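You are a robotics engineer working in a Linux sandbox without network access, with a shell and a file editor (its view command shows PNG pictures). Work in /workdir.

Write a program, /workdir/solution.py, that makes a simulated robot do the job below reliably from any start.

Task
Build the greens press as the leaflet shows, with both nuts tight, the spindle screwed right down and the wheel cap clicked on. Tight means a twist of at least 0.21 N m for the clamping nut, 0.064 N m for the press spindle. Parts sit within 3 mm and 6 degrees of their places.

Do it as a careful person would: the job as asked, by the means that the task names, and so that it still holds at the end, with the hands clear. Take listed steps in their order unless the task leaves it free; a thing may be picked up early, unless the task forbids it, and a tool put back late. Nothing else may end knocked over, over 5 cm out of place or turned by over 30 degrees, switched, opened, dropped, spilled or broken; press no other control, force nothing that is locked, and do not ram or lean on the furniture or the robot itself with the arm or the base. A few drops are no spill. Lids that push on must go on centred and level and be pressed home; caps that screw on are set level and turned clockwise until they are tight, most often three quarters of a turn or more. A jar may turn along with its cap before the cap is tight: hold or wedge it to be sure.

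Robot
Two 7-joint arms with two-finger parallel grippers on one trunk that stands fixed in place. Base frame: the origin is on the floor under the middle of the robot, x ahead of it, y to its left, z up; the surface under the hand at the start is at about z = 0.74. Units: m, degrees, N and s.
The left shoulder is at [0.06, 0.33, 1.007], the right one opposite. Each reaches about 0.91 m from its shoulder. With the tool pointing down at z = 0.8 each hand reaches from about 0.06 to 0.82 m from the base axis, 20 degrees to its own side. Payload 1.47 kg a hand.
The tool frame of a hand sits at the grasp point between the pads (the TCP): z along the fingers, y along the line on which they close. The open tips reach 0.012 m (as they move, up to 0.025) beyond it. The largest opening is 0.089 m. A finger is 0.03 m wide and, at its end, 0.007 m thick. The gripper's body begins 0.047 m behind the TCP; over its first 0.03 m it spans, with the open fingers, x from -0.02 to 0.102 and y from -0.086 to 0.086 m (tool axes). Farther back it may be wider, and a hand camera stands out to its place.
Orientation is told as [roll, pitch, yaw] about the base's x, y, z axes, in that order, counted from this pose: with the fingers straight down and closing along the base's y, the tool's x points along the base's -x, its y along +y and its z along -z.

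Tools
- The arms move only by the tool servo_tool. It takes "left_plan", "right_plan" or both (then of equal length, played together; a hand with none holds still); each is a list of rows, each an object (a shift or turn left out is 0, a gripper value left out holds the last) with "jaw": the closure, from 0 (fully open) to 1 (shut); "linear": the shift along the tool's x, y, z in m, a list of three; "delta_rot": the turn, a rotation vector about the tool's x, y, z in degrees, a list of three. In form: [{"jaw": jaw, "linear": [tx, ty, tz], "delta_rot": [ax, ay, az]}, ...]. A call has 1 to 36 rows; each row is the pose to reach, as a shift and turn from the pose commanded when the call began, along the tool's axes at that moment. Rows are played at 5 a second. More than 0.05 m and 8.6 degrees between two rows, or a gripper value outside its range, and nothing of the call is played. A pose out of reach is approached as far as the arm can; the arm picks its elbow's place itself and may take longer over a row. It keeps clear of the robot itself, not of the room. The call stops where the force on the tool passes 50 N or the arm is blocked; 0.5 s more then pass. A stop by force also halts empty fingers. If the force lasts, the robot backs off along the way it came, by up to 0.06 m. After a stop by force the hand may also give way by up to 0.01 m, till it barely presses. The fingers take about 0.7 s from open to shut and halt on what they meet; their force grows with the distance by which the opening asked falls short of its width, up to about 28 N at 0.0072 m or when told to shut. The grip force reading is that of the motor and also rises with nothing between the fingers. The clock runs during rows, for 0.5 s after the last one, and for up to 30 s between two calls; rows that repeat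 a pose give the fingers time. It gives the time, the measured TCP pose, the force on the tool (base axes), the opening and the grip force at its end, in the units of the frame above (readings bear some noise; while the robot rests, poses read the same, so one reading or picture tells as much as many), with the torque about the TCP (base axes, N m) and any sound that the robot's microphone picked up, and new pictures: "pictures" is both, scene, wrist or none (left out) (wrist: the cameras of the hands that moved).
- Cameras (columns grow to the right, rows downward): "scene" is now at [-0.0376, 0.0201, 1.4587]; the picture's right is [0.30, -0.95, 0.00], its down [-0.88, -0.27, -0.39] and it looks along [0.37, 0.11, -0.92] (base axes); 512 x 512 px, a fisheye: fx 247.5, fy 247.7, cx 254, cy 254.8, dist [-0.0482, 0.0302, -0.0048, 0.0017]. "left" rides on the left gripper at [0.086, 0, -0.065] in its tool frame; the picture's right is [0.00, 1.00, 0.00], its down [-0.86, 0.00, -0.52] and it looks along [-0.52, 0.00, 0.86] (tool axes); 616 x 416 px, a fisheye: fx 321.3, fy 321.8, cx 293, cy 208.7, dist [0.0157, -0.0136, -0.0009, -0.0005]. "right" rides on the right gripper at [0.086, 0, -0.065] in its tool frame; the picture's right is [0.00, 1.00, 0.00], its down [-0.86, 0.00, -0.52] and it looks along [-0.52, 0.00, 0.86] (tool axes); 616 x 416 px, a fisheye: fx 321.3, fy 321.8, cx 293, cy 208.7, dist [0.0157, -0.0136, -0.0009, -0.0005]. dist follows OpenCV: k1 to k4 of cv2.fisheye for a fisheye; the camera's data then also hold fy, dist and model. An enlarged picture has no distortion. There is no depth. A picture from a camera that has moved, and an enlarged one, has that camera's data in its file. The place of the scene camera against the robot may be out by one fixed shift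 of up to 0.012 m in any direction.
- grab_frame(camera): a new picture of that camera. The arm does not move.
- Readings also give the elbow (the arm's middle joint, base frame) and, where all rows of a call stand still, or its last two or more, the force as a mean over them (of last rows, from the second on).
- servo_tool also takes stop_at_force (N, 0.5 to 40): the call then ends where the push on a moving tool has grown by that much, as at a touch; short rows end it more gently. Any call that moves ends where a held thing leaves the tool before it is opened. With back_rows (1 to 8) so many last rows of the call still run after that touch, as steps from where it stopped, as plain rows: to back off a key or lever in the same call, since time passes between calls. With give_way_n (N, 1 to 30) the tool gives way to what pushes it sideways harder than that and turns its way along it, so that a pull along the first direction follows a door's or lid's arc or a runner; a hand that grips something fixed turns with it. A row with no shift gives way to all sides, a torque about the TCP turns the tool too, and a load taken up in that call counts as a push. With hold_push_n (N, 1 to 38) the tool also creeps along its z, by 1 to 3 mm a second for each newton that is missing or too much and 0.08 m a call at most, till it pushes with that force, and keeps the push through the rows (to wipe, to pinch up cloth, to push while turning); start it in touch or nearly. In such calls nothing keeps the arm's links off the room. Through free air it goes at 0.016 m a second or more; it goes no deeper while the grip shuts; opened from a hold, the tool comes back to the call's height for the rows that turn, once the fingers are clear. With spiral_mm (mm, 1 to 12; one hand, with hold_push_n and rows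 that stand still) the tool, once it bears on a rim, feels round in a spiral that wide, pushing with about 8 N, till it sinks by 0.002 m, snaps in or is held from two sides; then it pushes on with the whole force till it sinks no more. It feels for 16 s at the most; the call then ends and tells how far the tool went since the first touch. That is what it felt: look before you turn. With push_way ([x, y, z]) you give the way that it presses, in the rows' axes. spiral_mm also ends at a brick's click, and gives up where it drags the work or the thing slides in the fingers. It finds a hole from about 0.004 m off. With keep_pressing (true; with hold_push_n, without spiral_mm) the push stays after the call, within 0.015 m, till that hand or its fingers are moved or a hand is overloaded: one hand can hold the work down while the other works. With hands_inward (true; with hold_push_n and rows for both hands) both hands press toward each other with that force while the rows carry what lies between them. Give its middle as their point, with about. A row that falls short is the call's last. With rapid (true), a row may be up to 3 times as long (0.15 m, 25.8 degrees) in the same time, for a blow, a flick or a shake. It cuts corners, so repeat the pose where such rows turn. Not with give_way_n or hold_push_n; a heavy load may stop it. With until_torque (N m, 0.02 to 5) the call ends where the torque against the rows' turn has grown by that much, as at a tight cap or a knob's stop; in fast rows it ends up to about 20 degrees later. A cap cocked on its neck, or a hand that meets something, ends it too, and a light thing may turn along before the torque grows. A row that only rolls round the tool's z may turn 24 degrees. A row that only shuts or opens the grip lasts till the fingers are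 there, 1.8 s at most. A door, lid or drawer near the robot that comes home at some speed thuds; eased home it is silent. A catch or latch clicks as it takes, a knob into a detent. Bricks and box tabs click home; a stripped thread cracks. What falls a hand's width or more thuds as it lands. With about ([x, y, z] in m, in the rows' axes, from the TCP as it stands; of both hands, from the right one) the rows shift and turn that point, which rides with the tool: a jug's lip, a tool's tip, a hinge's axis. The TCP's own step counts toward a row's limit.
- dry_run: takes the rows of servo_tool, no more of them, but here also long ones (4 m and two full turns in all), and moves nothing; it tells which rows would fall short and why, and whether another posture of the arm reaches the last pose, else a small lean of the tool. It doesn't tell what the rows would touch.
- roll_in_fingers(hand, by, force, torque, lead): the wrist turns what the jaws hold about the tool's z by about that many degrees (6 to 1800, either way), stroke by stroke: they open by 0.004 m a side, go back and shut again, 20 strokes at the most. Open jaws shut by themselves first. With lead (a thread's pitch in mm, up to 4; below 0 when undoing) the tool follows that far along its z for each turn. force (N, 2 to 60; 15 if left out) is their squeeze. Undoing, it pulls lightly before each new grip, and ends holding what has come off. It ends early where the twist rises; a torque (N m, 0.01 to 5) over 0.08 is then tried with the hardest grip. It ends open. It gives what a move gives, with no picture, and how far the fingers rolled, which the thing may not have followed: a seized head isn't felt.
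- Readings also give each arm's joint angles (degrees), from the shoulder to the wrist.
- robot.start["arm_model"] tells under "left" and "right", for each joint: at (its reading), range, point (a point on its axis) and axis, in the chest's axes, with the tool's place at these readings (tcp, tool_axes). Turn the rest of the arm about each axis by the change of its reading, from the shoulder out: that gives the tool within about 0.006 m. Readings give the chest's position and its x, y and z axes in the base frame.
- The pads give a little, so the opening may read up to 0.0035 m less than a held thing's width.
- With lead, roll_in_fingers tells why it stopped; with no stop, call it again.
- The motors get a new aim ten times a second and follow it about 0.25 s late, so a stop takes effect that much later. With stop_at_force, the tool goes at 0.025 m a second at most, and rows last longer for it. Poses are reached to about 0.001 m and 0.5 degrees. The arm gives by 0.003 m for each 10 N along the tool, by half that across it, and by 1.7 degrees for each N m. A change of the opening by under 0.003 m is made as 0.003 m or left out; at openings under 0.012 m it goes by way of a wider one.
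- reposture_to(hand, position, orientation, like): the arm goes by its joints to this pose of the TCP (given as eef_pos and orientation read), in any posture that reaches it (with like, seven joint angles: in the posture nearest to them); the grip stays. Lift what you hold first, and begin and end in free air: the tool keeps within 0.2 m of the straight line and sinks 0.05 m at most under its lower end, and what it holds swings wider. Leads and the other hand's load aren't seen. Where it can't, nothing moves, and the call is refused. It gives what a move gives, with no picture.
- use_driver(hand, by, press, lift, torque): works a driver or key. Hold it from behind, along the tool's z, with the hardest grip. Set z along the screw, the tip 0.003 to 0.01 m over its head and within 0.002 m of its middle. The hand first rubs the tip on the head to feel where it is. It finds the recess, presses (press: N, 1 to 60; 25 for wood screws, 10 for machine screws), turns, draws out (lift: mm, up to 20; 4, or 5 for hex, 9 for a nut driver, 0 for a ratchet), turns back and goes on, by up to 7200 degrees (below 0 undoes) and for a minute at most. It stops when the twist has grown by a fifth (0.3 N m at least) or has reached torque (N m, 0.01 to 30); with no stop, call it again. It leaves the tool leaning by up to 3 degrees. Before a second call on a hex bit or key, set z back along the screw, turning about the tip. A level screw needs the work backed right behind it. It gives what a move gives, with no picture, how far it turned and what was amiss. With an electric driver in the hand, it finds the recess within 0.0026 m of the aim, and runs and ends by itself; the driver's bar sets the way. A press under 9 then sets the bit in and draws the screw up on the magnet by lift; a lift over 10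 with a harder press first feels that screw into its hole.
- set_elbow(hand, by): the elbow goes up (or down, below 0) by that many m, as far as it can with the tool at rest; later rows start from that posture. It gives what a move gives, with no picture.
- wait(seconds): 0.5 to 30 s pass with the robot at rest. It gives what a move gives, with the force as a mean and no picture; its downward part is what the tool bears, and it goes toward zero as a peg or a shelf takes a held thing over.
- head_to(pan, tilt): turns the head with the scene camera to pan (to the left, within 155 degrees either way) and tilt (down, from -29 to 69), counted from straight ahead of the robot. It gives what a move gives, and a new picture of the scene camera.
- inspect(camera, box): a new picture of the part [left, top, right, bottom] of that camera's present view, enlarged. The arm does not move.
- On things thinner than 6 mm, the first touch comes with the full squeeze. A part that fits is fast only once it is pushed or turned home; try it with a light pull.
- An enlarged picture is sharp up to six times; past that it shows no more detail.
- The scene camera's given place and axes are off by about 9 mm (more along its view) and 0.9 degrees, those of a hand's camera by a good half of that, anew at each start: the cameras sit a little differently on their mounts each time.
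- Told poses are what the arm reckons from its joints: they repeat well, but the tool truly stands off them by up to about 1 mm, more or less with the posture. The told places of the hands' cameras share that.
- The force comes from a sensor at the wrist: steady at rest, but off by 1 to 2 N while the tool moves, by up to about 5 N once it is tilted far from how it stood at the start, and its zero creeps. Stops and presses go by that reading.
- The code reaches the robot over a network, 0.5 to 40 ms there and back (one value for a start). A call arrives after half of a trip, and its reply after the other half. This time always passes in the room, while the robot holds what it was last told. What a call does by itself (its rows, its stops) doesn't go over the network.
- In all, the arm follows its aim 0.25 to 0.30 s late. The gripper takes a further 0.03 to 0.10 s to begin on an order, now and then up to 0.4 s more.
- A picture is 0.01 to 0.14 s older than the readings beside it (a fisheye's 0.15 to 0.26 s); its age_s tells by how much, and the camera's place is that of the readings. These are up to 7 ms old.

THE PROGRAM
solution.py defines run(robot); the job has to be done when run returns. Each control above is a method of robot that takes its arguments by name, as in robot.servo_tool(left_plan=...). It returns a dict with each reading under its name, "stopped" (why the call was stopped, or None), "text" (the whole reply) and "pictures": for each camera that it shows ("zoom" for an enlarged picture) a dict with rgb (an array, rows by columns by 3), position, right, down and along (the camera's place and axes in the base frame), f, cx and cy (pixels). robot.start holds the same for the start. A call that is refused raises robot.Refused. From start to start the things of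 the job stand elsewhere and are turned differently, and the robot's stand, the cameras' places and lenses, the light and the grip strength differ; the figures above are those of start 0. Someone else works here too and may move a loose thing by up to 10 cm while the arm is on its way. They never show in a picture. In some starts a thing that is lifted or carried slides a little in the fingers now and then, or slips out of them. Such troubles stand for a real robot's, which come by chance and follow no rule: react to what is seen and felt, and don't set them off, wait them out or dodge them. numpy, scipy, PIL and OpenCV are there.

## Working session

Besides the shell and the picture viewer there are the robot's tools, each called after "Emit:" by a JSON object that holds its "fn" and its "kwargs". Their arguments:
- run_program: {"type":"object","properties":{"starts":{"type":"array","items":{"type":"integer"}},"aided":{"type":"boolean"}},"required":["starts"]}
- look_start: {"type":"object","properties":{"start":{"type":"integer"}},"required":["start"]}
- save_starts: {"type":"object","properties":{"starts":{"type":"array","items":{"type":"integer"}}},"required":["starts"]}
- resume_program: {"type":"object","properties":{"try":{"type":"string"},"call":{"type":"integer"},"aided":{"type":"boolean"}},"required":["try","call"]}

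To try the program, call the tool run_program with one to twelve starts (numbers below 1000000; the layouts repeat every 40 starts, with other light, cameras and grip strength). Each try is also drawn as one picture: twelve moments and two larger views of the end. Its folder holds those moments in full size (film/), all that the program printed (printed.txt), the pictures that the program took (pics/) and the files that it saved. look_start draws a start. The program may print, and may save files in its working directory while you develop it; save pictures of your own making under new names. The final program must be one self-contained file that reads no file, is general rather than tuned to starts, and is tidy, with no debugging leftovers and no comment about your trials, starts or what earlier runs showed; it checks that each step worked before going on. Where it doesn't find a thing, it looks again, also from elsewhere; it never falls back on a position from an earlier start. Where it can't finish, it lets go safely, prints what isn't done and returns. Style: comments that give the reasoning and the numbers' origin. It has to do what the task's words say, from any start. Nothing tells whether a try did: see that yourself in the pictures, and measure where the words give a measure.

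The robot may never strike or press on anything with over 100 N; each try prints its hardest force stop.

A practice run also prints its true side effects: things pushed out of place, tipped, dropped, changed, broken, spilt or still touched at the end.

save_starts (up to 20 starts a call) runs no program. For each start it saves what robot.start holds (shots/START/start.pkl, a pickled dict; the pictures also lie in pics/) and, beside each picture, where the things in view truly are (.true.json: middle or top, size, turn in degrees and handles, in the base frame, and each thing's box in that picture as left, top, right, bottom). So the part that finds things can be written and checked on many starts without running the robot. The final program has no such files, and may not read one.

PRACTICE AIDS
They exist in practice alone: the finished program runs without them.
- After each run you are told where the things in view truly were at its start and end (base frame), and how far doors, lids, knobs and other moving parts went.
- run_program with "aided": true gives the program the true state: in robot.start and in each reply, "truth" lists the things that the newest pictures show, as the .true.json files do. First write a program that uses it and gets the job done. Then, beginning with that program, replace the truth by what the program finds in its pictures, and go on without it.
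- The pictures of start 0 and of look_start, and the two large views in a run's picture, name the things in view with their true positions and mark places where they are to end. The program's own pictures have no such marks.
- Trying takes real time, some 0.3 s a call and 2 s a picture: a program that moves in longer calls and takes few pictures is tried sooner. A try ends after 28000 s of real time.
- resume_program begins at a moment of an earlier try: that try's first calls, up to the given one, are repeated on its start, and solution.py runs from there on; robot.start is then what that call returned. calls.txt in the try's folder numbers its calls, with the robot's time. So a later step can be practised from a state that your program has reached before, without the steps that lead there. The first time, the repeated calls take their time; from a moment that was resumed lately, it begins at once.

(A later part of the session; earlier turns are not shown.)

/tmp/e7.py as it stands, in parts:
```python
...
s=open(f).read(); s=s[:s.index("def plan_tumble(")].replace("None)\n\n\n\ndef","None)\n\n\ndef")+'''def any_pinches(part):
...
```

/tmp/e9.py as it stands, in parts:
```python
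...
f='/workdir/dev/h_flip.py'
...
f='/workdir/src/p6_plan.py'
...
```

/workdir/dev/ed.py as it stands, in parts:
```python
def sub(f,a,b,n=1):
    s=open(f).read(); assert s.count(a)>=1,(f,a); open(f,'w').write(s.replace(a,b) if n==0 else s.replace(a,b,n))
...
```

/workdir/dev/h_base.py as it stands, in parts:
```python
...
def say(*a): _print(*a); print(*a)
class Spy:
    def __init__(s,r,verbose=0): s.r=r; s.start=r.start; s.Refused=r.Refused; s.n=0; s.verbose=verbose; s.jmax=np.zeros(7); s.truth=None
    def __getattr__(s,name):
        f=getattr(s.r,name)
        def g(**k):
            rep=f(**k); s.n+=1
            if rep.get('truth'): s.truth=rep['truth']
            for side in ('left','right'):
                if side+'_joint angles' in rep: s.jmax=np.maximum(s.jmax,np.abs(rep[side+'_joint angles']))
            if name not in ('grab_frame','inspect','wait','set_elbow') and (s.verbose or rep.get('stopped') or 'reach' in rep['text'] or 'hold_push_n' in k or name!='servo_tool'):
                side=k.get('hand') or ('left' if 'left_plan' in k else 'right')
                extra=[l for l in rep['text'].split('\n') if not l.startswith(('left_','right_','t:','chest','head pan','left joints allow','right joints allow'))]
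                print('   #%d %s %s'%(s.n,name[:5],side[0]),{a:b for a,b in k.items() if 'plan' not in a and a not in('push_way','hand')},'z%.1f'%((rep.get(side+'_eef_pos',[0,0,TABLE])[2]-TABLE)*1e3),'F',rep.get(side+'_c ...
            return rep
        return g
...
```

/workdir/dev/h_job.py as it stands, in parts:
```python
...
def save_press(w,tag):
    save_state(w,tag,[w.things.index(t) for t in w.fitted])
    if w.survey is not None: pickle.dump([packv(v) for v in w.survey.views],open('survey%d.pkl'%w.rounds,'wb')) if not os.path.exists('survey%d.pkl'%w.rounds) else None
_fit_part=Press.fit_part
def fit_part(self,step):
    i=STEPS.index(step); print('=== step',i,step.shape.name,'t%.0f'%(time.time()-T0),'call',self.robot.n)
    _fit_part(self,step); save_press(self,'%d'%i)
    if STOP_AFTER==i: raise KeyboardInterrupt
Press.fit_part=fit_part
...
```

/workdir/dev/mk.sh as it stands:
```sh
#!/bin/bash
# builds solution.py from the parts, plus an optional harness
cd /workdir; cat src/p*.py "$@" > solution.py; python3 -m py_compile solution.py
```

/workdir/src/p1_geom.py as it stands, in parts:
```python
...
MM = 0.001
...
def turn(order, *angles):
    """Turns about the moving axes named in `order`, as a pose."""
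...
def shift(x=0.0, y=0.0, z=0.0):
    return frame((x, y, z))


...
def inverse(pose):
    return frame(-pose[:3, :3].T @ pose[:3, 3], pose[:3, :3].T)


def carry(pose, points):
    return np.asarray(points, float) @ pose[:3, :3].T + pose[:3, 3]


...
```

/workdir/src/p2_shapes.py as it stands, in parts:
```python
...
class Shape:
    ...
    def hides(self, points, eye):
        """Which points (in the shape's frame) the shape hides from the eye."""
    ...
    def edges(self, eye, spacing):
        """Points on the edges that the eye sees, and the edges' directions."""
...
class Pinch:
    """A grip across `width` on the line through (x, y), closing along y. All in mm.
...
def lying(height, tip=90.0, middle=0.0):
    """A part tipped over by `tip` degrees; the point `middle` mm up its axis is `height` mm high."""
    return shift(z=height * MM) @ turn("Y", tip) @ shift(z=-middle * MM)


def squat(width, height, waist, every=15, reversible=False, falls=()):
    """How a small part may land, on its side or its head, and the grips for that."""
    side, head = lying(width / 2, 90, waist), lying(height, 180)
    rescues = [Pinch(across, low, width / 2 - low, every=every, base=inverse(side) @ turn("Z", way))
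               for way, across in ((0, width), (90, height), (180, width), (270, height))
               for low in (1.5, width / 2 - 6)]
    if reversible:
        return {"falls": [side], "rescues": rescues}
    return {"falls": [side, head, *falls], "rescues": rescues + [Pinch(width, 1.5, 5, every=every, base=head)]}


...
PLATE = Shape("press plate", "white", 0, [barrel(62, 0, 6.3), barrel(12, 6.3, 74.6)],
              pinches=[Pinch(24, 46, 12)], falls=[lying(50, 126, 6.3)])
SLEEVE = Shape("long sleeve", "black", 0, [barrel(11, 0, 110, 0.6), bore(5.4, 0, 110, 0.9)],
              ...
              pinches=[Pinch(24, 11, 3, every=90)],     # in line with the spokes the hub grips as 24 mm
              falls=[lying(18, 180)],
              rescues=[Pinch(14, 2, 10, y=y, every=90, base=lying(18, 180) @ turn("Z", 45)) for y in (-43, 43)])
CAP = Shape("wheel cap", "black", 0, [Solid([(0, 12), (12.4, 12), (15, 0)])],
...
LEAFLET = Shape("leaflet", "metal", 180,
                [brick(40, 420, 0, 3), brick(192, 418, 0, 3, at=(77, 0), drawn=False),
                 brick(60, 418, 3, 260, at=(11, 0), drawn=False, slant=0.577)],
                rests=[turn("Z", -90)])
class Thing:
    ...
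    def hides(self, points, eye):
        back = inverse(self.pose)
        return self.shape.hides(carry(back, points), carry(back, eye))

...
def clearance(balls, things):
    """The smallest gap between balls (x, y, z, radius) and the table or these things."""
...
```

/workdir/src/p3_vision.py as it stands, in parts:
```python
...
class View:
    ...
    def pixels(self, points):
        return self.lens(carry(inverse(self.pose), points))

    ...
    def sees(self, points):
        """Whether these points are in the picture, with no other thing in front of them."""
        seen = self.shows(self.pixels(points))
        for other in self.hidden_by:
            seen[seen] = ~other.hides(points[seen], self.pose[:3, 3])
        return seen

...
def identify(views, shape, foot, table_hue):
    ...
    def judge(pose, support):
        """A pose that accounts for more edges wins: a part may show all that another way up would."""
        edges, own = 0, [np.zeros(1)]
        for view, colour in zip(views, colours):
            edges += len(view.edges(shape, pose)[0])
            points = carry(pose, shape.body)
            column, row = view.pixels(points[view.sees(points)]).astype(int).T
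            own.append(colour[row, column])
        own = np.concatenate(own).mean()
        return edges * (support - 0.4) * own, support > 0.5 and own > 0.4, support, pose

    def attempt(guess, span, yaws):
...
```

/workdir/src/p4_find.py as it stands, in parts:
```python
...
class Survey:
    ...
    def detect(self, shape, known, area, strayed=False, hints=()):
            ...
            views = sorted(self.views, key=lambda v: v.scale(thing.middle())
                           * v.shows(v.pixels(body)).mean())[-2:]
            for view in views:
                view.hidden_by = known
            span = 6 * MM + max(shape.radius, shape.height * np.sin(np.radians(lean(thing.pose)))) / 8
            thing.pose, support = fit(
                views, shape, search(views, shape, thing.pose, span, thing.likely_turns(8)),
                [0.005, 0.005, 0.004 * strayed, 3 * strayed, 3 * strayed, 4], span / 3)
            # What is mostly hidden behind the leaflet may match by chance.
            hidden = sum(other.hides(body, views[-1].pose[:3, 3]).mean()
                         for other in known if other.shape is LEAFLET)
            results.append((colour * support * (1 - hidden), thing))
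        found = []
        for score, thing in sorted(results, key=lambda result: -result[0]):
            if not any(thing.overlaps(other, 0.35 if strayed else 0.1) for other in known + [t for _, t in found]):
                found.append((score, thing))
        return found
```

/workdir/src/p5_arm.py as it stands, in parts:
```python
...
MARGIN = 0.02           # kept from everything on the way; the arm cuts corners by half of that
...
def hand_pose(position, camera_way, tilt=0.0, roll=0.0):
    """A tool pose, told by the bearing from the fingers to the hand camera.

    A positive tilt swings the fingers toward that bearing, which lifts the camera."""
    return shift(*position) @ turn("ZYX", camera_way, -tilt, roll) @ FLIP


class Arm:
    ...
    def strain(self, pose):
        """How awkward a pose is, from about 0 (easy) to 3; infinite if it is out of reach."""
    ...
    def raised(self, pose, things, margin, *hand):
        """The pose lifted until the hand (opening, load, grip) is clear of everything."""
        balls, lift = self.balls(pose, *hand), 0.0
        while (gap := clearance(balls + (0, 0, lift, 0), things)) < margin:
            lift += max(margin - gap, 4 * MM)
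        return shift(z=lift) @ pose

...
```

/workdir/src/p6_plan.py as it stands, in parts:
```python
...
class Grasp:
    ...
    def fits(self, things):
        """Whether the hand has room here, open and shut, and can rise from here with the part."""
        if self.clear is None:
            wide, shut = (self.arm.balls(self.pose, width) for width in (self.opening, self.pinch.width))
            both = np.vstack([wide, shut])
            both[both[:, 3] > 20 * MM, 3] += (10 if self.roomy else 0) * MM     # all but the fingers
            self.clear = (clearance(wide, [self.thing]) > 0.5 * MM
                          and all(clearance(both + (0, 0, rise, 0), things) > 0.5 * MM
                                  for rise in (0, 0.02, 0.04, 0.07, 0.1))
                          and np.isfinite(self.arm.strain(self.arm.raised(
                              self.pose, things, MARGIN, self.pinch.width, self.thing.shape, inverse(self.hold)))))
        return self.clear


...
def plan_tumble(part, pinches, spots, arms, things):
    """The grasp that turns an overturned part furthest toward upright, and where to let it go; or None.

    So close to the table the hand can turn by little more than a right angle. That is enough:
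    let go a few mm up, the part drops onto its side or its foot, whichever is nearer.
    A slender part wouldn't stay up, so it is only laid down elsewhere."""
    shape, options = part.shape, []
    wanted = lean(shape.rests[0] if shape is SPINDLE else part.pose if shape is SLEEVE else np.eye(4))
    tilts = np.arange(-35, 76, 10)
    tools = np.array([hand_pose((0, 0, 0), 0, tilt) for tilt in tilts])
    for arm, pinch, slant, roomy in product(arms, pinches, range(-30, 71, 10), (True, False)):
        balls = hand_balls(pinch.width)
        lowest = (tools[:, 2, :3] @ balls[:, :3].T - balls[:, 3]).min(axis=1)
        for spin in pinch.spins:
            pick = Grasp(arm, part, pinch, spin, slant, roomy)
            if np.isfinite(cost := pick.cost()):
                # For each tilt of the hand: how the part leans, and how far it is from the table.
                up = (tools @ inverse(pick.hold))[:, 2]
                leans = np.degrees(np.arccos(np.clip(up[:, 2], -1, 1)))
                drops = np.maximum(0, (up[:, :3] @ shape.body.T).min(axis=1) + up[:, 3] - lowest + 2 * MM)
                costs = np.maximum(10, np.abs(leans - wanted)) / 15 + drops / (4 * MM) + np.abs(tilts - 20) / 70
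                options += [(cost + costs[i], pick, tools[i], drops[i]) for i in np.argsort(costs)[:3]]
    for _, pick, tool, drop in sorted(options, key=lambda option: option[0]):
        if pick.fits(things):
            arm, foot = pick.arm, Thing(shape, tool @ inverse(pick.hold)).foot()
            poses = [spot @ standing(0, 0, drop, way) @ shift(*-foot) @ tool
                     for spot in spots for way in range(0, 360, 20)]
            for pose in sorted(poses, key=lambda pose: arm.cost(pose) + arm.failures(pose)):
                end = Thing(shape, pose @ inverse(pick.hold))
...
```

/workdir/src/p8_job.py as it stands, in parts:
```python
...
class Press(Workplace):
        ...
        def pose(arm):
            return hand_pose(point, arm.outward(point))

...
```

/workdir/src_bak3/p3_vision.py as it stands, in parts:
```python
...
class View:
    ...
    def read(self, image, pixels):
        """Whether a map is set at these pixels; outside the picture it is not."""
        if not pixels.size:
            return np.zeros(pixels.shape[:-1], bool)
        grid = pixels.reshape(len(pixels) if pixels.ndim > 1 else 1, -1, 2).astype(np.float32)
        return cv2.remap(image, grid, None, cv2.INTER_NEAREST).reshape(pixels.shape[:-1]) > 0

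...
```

View /tmp/v1.png

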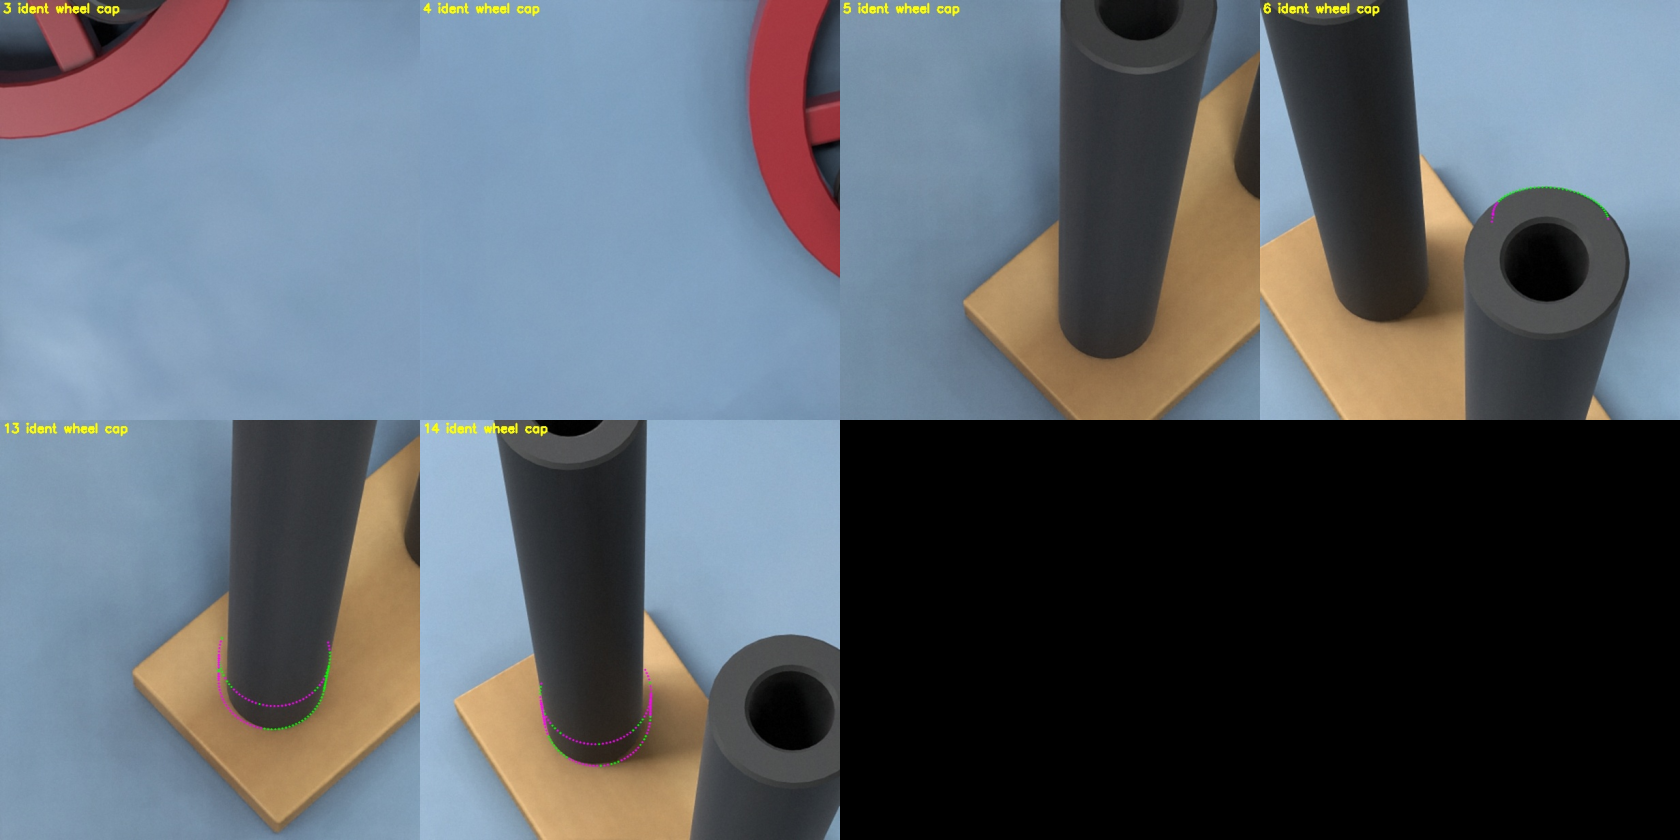

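View /tmp/v.png

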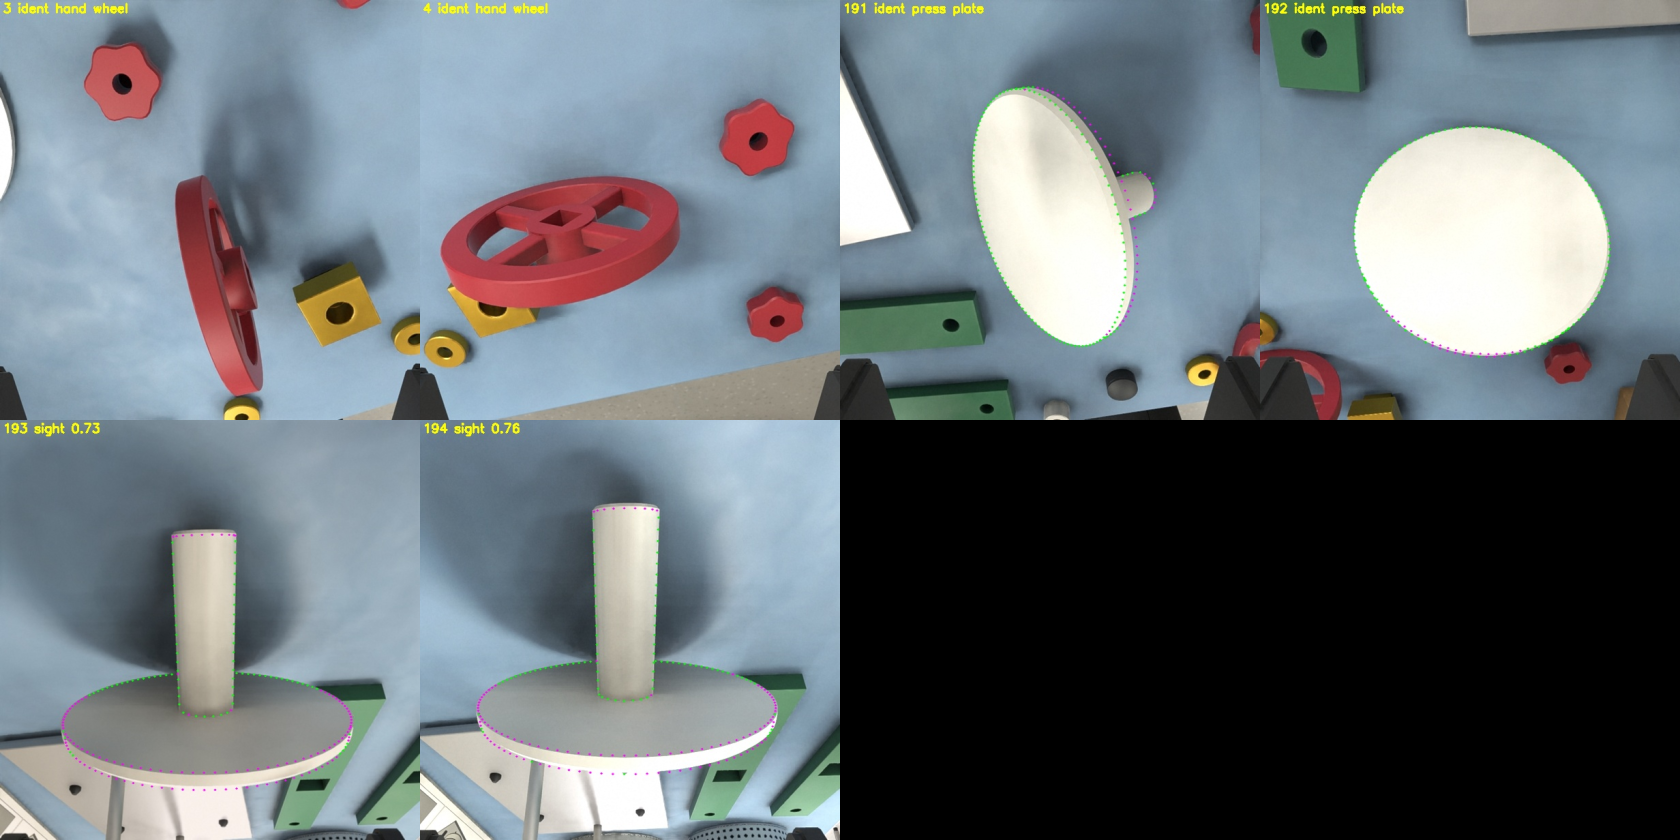

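```bash
cd /workdir; cat dev/ed.py; cat /tmp/t4.py; sed -n 1,200p dev/ksim.py
```

```text
def sub(f,a,b,n=1):
    s=open(f).read(); assert s.count(a)>=1,(f,a); open(f,'w').write(s.replace(a,b) if n==0 else s.replace(a,b,n))
def between(f,a,b,new):
    s=open(f).read(); i=s.index(a); j=s.index(b,i); open(f,'w').write(s[:i]+new+s[j:])
exec(open('/workdir/dev/ksim.py').read())
a=int(sys.argv[1])
if a==0: batch([(SPINDLE,15,SPINDLE.rests[0],'14',1)],RUNS,8,verbose=0)
else: batch([(SLEEVE,4,SLEEVE.falls[0],'3',0),(NUT,13,NUT.falls[0],'12',0),(NUT,13,NUT.falls[1],'12',0),(BUSH,9,BUSH.falls[1],'8',0),(BUSH,9,BUSH.falls[2],'8',0),(CAP,17,CAP.falls[1],'14',0),(WHEEL,16,WHEEL.falls[0],'14',0),(WASHER,11,WASHER.falls[0],'10',0),(PLATE,3,PLATE.falls[0],'2',0)],RUNS,2)
exec(open('/workdir/dev/kin.py').read())
import time
class Sim:
    class Refused(Exception): pass
    def __init__(s):
        s.start=pickle.load(open('/workdir/shots/0/start.pkl','rb')); s.K={k:Kin(k) for k in ('left','right')}; s.q={k:np.radians(s.start[k+'_joint angles']) for k in s.K}
        s.w={k:.089 for k in s.K}; s.grab=.03; s.reset()
    def reset(s): s.jmax=np.zeros(7); s.short=0; s.low=9; s.trace=[]; s.repos=0
    def reply(s):
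        r={'text':'','stopped':None}
        for k in s.K:
            T=s.K[k].fk(s.q[k])[0]; y,p,ro=Rotation.from_matrix((T@inverse(turn('Y',180)))[:3,:3]).as_euler('ZYX',degrees=True)
            r.update({k+'_eef_pos':T[:3,3].tolist(),k+'_orientation':[ro,p,y],k+'_width':s.w[k],k+'_contact_force':[0,0,0],k+'_joint angles':np.degrees(s.q[k]).tolist()})
        return r
    def servo_tool(s,left_plan=None,right_plan=None,**o):
        k='left' if left_plan else 'right'; rows=left_plan or right_plan; K=s.K[k]; T=K.fk(s.q[k])[0]
        G=[T@small(np.r_[r['linear'],r['delta_rot']]) for r in rows]; qs=K.follow(s.q[k],G,sub=1,lam=1e-4)
        if 'jaw' in rows[0]: s.w[k]=s.grab if rows[0]['jaw']==1 else .089*(1-rows[0]['jaw'])
        s.q[k]=qs[-1]; s.jmax=np.maximum(s.jmax,np.degrees(np.abs(qs)).max(0))
        s.short+=int((np.minimum(qs-K.lim[:,0],K.lim[:,1]-qs)<.02).any()); s.low=min(s.low,min(K.fk(q)[2][3][2] for q in qs[::3]))
        s.trace.append((k[0],sys._getframe(2).f_code.co_name,len(rows),np.degrees(qs[-1]).round().astype(int))); return s.reply()
    def set_elbow(s,hand,by):
        K=s.K[hand]; q=s.q[hand]; G,J,P=K.fk(q); z0=P[3][2]
        for i in range(60):
            T,J,P=K.fk(q); n=np.linalg.svd(J)[2][-1]; g=(K.fk(q+.01*n)[2][3][2]-P[3][2])/.01
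            if abs(g)<.012 or P[3][2]-z0>by: break
            q2=q+np.sign(g)*.05*n
            if (np.minimum(q2-K.lim[:,0],K.lim[:,1]-q2)<.0).any(): break
            q=K.follow(q2,[G],sub=1)[-1]
        s.q[hand]=q; s.trace.append((hand[0],'elbow',0,np.degrees(q).round().astype(int))); return s.reply()
    def reposture_to(s,hand,position,orientation,like):
        G=shift(*position)@turn('ZYX',*orientation[::-1])@turn('Y',180); K=s.K[hand]; s.q[hand]=K.follow(np.radians(like),[G]*3,sub=20)[-1]; s.repos+=1; return s.reply()
    def wait(s,seconds): return s.reply()
Arm.close_up=lambda *a:None
Workplace.measure=lambda self,v,t,*a,**k:(t.pose,1.)
def _reloc(self,part):
    l=lean(part.pose); f=part.foot(); b=bearing(part.pose[:3,2])
    part.pose=standing(*f[:2]) if l<(80 if part.shape is WHEEL else 50) else standing(*f[:2],TABLE,b)@(part.shape.falls or part.shape.rests)[0]
Workplace.relocate=_reloc
_take=Workplace.take
def take(self,g): self.robot.grab=g.pinch.width; self.log.append('%s%s'%(g.arm.side[0],(g.arm.angles(g.pose)-(g.arm.outward(g.pose[:3,3]),0,0)).round().astype(int))); _take(self,g)
Workplace.take=take
_sd=Workplace.set_down
def sd(self,arm,spot,*a):
    p=spot@inverse(arm.grip); self.log.append('>%s@%.2f'%((arm.angles(p)-(arm.outward(p[:3,3]),0,0)).round().astype(int),np.linalg.norm((p[:3,3]-arm.shoulder)[:2]))); _sd(self,arm,spot,*a)
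Workplace.set_down=sd
def world(run,tag):
    w0,_=state(run,tag); r=Sim(); r.start={**r.start,**r.reply()}; w=Press(r); w.things,w.loose,w.survey=w0.things,w0.loose,w0.survey
    for a in w.arms: a.unwind()
    for a in w.arms: w.park(a)
    w.q0=dict(r.q); return w
def trial(w,part,pose,seat,verbose=0):
    r=w.robot; r.q=dict(w.q0); r.w={k:.089 for k in r.w}
    for a in w.arms: a.read(r.reply()); a.load=None
    if part not in w.things: w.things.append(part); w.loose.append(part)
    part.pose=pose; r.reset(); w.log=[]; t=time.time(); res='loop'; m=part.middle()
    try:
        for i in range(5):
            mv=lean(part.pose)<1 and plan_move(part,seat,[w.fitter],w.things,SLANTS_TO_FIT)
            if mv: res='ok'; break
            w.bring_closer(part,seat,w.fitter)
        for a in w.arms: w.park(a)
    except Trouble as e: res=str(e)[:30]
    bad=r.short>0 or res!='ok'
    if bad or verbose: print('BAD' if bad else '   ',part.shape.name.split()[1],m[:2].round(2),'b%.0f l%.0f'%(bearing(pose[:3,2]),lean(pose)),res,' '.join(w.log).replace('  ',' '),'jmax',r.jmax.round().astype(int),'elb%.2f'%r.low,'%.0fs'%(time.time()-t),flush=True)
    return bad,r.repos,i
def batch(cases,runs,n,seed=0,verbose=0):
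    rng=np.random.default_rng(seed); tot=[]
    for run in runs:
      for shape,si,rest,tag,wide in cases:
        w=world(run,tag); stand=[t for t in w.things if t.shape is STAND][0]
        part=[t for t in w.loose if t.shape is shape][0]
        seat=stand.pose@(STEPS[si].seat if si<16 else STEPS[15].seat@STEPS[si].seat)@shift(z=STEPS[si].entry)
        room=np.minimum(w.survey.room(w.others(part)),w.survey.inland); size=max(shape.radius,shape.height/2)
        ok=(room>size+.01)&(w.survey.within([stand.middle()],.35) if not wide else w.survey.within([w.arms[0].shoulder],.86)&(w.survey.grid[...,1]<0))
        for k in range(n):
            c=w.survey.grid[ok][rng.integers(ok.sum())]; pose=standing(0,0,TABLE,rng.uniform(0,360))@rest; pose=shift(*c-Thing(shape,pose).middle()[:2])@pose
            tot.append(trial(w,part,pose,seat,verbose))
    print('bad, repostures, moves',np.sum(tot,0),'of',len(tot))
RUNS=['038_start205','038_start207','038_start208','038_start212','038_start213']
```

```bash
cd /workdir; cp -r src src_bak5; cat > /tmp/e.py <<'E'
exec(open('/workdir/dev/ed.py').read())
S,V,F,P='src/p2_shapes.py','src/p3_vision.py','src/p4_find.py','src/p6_plan.py'
sub(S,'''def squat(''','''def by_rim(thickness, middle, radius):
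    """Grips on the edge of a disc that stands on it; `middle` mm up the axis is half its thickness."""
    return [Pinch(thickness, radius - 10, 8, base=shift(z=middle * MM) @ turn("XZ", 90, way)) for way in (0, 180)]


def squat(''')
sub(S,'''pinches=[Pinch(24, 46, 12)], falls=[lying(50, 126, 6.3)])''','''pinches=[Pinch(24, 46, 12)], falls=[lying(50, 126, 6.3)], rescues=by_rim(6.3, 3.15, 62))''')
sub(S,'''              falls=[lying(18, 180)],
              rescues=[Pinch(14, 2, 10, y=y, every=90, base=lying(18, 180) @ turn("Z", 45)) for y in (-43, 43)])''',
'''              falls=[lying(18, 180), lying(50, 90, 6)],
              rescues=[Pinch(14, 2, 10, y=y, every=90, base=lying(18, 180) @ turn("Z", 45))
                       for y in (-43, 43)] + by_rim(9.7, 5.75, 50))''')
sub(P,'''            self.clear = (clearance(wide, [self.thing]) > 0.5 * MM
                          and all(clearance(both + (0, 0, rise, 0), things) > 0.5 * MM
                                  for rise in (0, 0.02, 0.04, 0.07, 0.1))
                          and np.isfinite(self.arm.strain(self.arm.raised(
                              self.pose, things, MARGIN, self.pinch.width, self.thing.shape, inverse(self.hold)))))''',
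'''            hand = self.pinch.width, self.thing.shape, inverse(self.hold)
            self.clear = (all(clearance(wide + (0, 0, rise, 0), [self.thing]) > 0.5 * MM
                              and clearance(both + (0, 0, rise, 0), things) > 0.5 * MM
                              for rise in (0, 0.02, 0.04, 0.07, 0.1))
                          and np.isfinite(self.arm.strain(self.arm.raised(self.pose, things, MARGIN, *hand))))''')
sub(P,'''    tilts = np.arange(-35, 76, 10)
    tools = np.array([hand_pose((0, 0, 0), 0, tilt) for tilt in tilts])
''','''    slopes = np.array(list(product(range(-35, 76, 10), (0, -20, 20, -35, 35))))      # tilt and roll
    tools = np.array([hand_pose((0, 0, 0), 0, *slope) for slope in slopes])
    awkward = np.abs(slopes - (20, 0)) @ (1 / 70, 1 / 30)
''')
sub(P,'''                # For each tilt of the hand:''','''                # For each slope of the hand:''')
sub(P,'''+ drops / (4 * MM) + np.abs(tilts - 20) / 70''','''+ drops / (4 * MM) + awkward''')
sub(V,'''        edges, own = 0, [np.zeros(1)]
        for view, colour in zip(views, colours):
            edges += len(view.edges(shape, pose)[0])
            points = carry(pose, shape.body)
            column, row = view.pixels(points[view.sees(points)]).astype(int).T
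            own.append(colour[row, column])
        own = np.concatenate(own).mean()
        return edges * (support - 0.4) * own, support > 0.5 and own > 0.4, support, pose
''','''        edges, points, own = 0, carry(pose, shape.body), [np.zeros(1)]
        for view, colour in zip(views, colours):
            edges += len(view.edges(shape, pose)[0])
            column, row = view.pixels(points[view.sees(points)]).astype(int).T
            own.append(colour[row, column])
        own = np.concatenate(own)
        # A few edges that peep out from behind another thing would match almost anywhere.
        sure = support > 0.5 and own.mean() > 0.4 and len(own) > 0.4 * len(points) * len(views)
        return edges * (support - 0.4) * own.mean(), sure, support, pose
''')
sub(F,'''            # What is mostly hidden behind the leaflet may match by chance.
            hidden = sum(other.hides(body, views[-1].pose[:3, 3]).mean()
                         for other in known if other.shape is LEAFLET)
            results.append((colour * support * (1 - hidden), thing))''','''            # What is mostly hidden may match by chance, with the colour of what hides it.
            screens = [other for other in known
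                       if other.shape is LEAFLET or (strayed and other.shape.colour == shape.colour)]
            hidden = np.any([other.hides(body, views[-1].pose[:3, 3]) for other in screens], axis=0).mean()
            results.append((colour * support * (1 - hidden), thing))''')
E
python3 /tmp/e.py; dev/mk.sh dev/h_base.py dev/h_job.py; sed -i "s/(PLATE,3,PLATE.falls\[0\],'2',0)\]/(PLATE,3,PLATE.falls[0],'2',0),(WHEEL,16,WHEEL.falls[1],'14',0)]/" /tmp/t4.py; head -30 dev/kin.py | cut -c1-150; (timeout 550 python3 /tmp/t4.py 1 > /tmp/o1 2>&1 &  timeout 550 python3 dev/kjob.py 0 > /tmp/o2 2>&1; wait); cut -c1-220 /tmp/o1; cut -c1-200 /tmp/o2
```

```text
exec(open('/workdir/dev/st.py').read())
MODEL=pickle.load(open('/workdir/shots/0/start.pkl','rb'))['arm_model']
def rodr(a,t):
    K=np.array([[0,-a[2],a[1]],[a[2],0,-a[0]],[-a[1],a[0],0]]); return np.eye(3)+np.sin(t)*K+(1-np.cos(t))*K@K
class Kin:
    def __init__(s,side):
        m=MODEL[side]; s.at=np.radians(m['at']); s.p=np.array(m['point'])+(0,0,1.0071); s.a=np.array(m['axis']); s.a/=np.linalg.norm(s.a,axis=1)[:,Non
        s.tcp=frame(np.array(m['tcp'])+(0,0,1.0071),Rotation.from_matrix(np.array(m['tool_axes']).T).as_matrix()); s.lim=np.radians(m['range'])
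    def fk(s,q):
        R=np.eye(3); t=np.zeros(3); P=[];A=[]
        for i in range(7):
            P.append(R@s.p[i]+t); A.append(R@s.a[i]); r=rodr(s.a[i],q[i]-s.at[i]); t=t+R@(s.p[i]-r@s.p[i]); R=R@r
        T=frame(t,R)@s.tcp; P=np.array(P); A=np.array(A)
        return T,np.vstack([np.cross(A,T[:3,3]-P).T,A.T]),P
    def err(s,T,G): return np.r_[G[:3,3]-T[:3,3],Rotation.from_matrix(G[:3,:3]@T[:3,:3].T).as_rotvec()]
    def follow(s,q,rows,W=np.ones(7),sub=2,null=None,lam=1e-5):
        prev=s.fk(q)[0]; qs=[]
        for G in rows:
            e=s.err(prev,G)
            for k in range(1,sub+1):
                g=frame(prev[:3,3]+e[:3]*k/sub,Rotation.from_rotvec(e[3:]*k/sub).as_matrix()@prev[:3,:3])
                for it in range(2):
                    T,J,P=s.fk(q); Ji=(W[:,None]*J.T)@np.linalg.inv((J*W)@J.T+lam*np.eye(6)); dq=Ji@s.err(T,g)
                    if null is not None and it==0: dq=dq+(np.eye(7)-Ji@J)@null(q)
                    q=np.clip(q+dq*min(1,.3/max(1e-9,np.abs(dq).max())),*s.lim.T)
            prev=G; qs.append(q)
        return np.array(qs)
BAD plate [0.5 0.5] b138 l126 loop l[ 23  0 -36] >[-25 15 35]@0.67 l[ -1 28 -42] >[-25 15 35]@0.69 l[ -1 28 -42] >[-25 15 35]@0.69 l[ -1 28 -42] >[-25 15 35]@0.69 l[ -1 28 -42] >[-25 15 35]@0.69 jmax [ 83  54  50 127  60
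BAD plate [0.6  0.57] b-1 l126 loop l[52 24 40] >[-18 15 -35]@0.65 l[-18  0 36] >[ 46 15 -35]@0.62 r[-16  0 36] >[ 26 15 -35]@0.63 r[16 12 37] >[ 57 15 -35]@0.79 l[-79  0 -36] >[-25 15 35]@0.70 jmax [105  56 110 131  74 
BAD plate [ 0.7  -0.17] b54 l126 loop r[160 -38 49] >[ 44 15 -35]@0.79 l[83 0 36] >[ 13 15 -35]@0.62 l[ 8 8 36] >[ 14 15 -35]@0.53 l[ 8 8 36] >[ 14 15 -35]@0.53 l[ 8 8 36] >[ 14 15 -35]@0.53 jmax [ 76  61  64 129  60 114
BAD plate [0.61 0.33] b162 l126 loop l[ 64 -4 -36] >[-38 15 35]@0.77 l[ 3 42 -52] >[-38 15 35]@0.77 l[ 3 42 -52] >[-38 15 35]@0.77 l[ 3 42 -52] >[-38 15 35]@0.77 l[ 3 42 -52] >[-38 15 35]@0.77 jmax [ 85  73  54 126  75  
BAD plate [0.45 0.53] b-96 l126 loop l[-29  0 36] >[ 40 15 -35]@0.74 r[-20  8 36] >[ 34 15 -35]@0.76 r[-5 38 49] >[ 33 15 -35]@0.77 r[-5 38 49] >[ 33 15 -35]@0.77 r[-5 38 49] >[ 33 15 -35]@0.77 jmax [ 73  66  49 137  69 
BAD plate [0.57 0.53] b-104 l126 loop l[-34  0 36] >[ 42 15 -35]@0.71 r[-20  8 36] >[ 34 15 -35]@0.76 r[-5 38 49] >[ 33 15 -35]@0.77 r[-5 38 49] >[ 33 15 -35]@0.77 r[-5 38 49] >[ 33 15 -35]@0.77 jmax [ 73  66  49 124  69
BAD plate [0.5  0.35] b-175 l126 loop r[ 44  8 -36] >[-35 15 35]@0.73 l[ 22  0 -36] >[-43 15 35]@0.73 l[54 60 0] >[56 75 0]@0.74 l[54 60 0] >[56 75 0]@0.74 l[54 60 0] >[56 75 0]@0.74 jmax [ 75  68  59 138  84  84 134] el
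BAD plate [ 0.75 -0.07] b-26 l126 loop r[12 38 49] >[ 40 15 -35]@0.73 l[81 0 36] >[ 8 15 -35]@0.60 l[ 9 0 36] >[ 9 15 -35]@0.51 l[ 9 0 36] >[ 9 15 -35]@0.51 l[ 9 0 36] >[ 9 15 -35]@0.51 jmax [104  56 111 130  63  96  78]
BAD plate [0.72 0.44] b-32 l126 loop l[34 24 40] >[ 6 15 -35]@0.43 l[ 9 0 36] >[ 6 15 -35]@0.43 l[ 9 0 36] >[ 6 15 -35]@0.43 l[ 9 0 36] >[ 6 15 -35]@0.43 l[ 9 0 36] >[ 6 15 -35]@0.43 jmax [ 48  56  53 143  63  82  63] el
BAD plate [0.54 0.39] b16 l126 loop l[-87  0 -36] >[-19 15 35]@0.61 l[ -4 16 -38] >[-17 15 35]@0.67 l[ -4 16 -38] >[-17 15 35]@0.67 l[ -4 16 -38] >[-17 15 35]@0.67 l[ -4 16 -38] >[-17 15 35]@0.67 jmax [ 90  55  81 121  6
bad, repostures, moves [ 10  22 173] of 100
038_start200 [] moves 19 repos 1 [106  62  88 155  79  99 126] 7s
038_start202 [] moves 21 repos 0 [ 79  64  76 151  97  85 103] 30s
038_start204 [] moves 19 repos 0 [ 62  60  44 152  95  82  99] 7s
036_start126 [] moves 21 repos 1 [102  65 106 146  44  91  97] 7s
038_start208 [] moves 19 repos 0 [ 69  58  61 152  97  91 101] 7s
037_start130 [] moves 23 repos 0 [ 68  71  60 136  93  90  97] 10s
042_start212 [] moves 19 repos 0 [ 61  72  40 140  84 111  92] 6s
038_start214 [] moves 21 repos 0 [ 90  74  65 150  99  86  98] 32s
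```

```bash
cd /workdir; cat > /tmp/e.py <<'E'
exec(open('/workdir/dev/ed.py').read())
sub('dev/h_base.py',"            rep=f(**k); s.n+=1\n","            if time.time()-STEP_T[0]>STEP_LIMIT: say('STEP TIMEOUT'); raise KeyboardInterrupt\n            rep=f(**k); s.n+=1\n")
sub('dev/h_base.py',"class Spy:","STEP_T=[time.time()]; STEP_LIMIT=1e9\nclass Spy:")
sub('dev/h_job.py',"    _fit_part(self,step); save_press(self,'%d'%i)\n","    _fit_part(self,step); save_press(self,'%d'%i); STEP_T[0]=time.time()\n")
E
python3 /tmp/e.py; cat > dev/h_drop.py <<'E'

DROP=0.13; STEP_LIMIT=700
E
dev/mk.sh dev/h_base.py dev/h_job.py dev/h_drop.py
```

```text
(no output)
```

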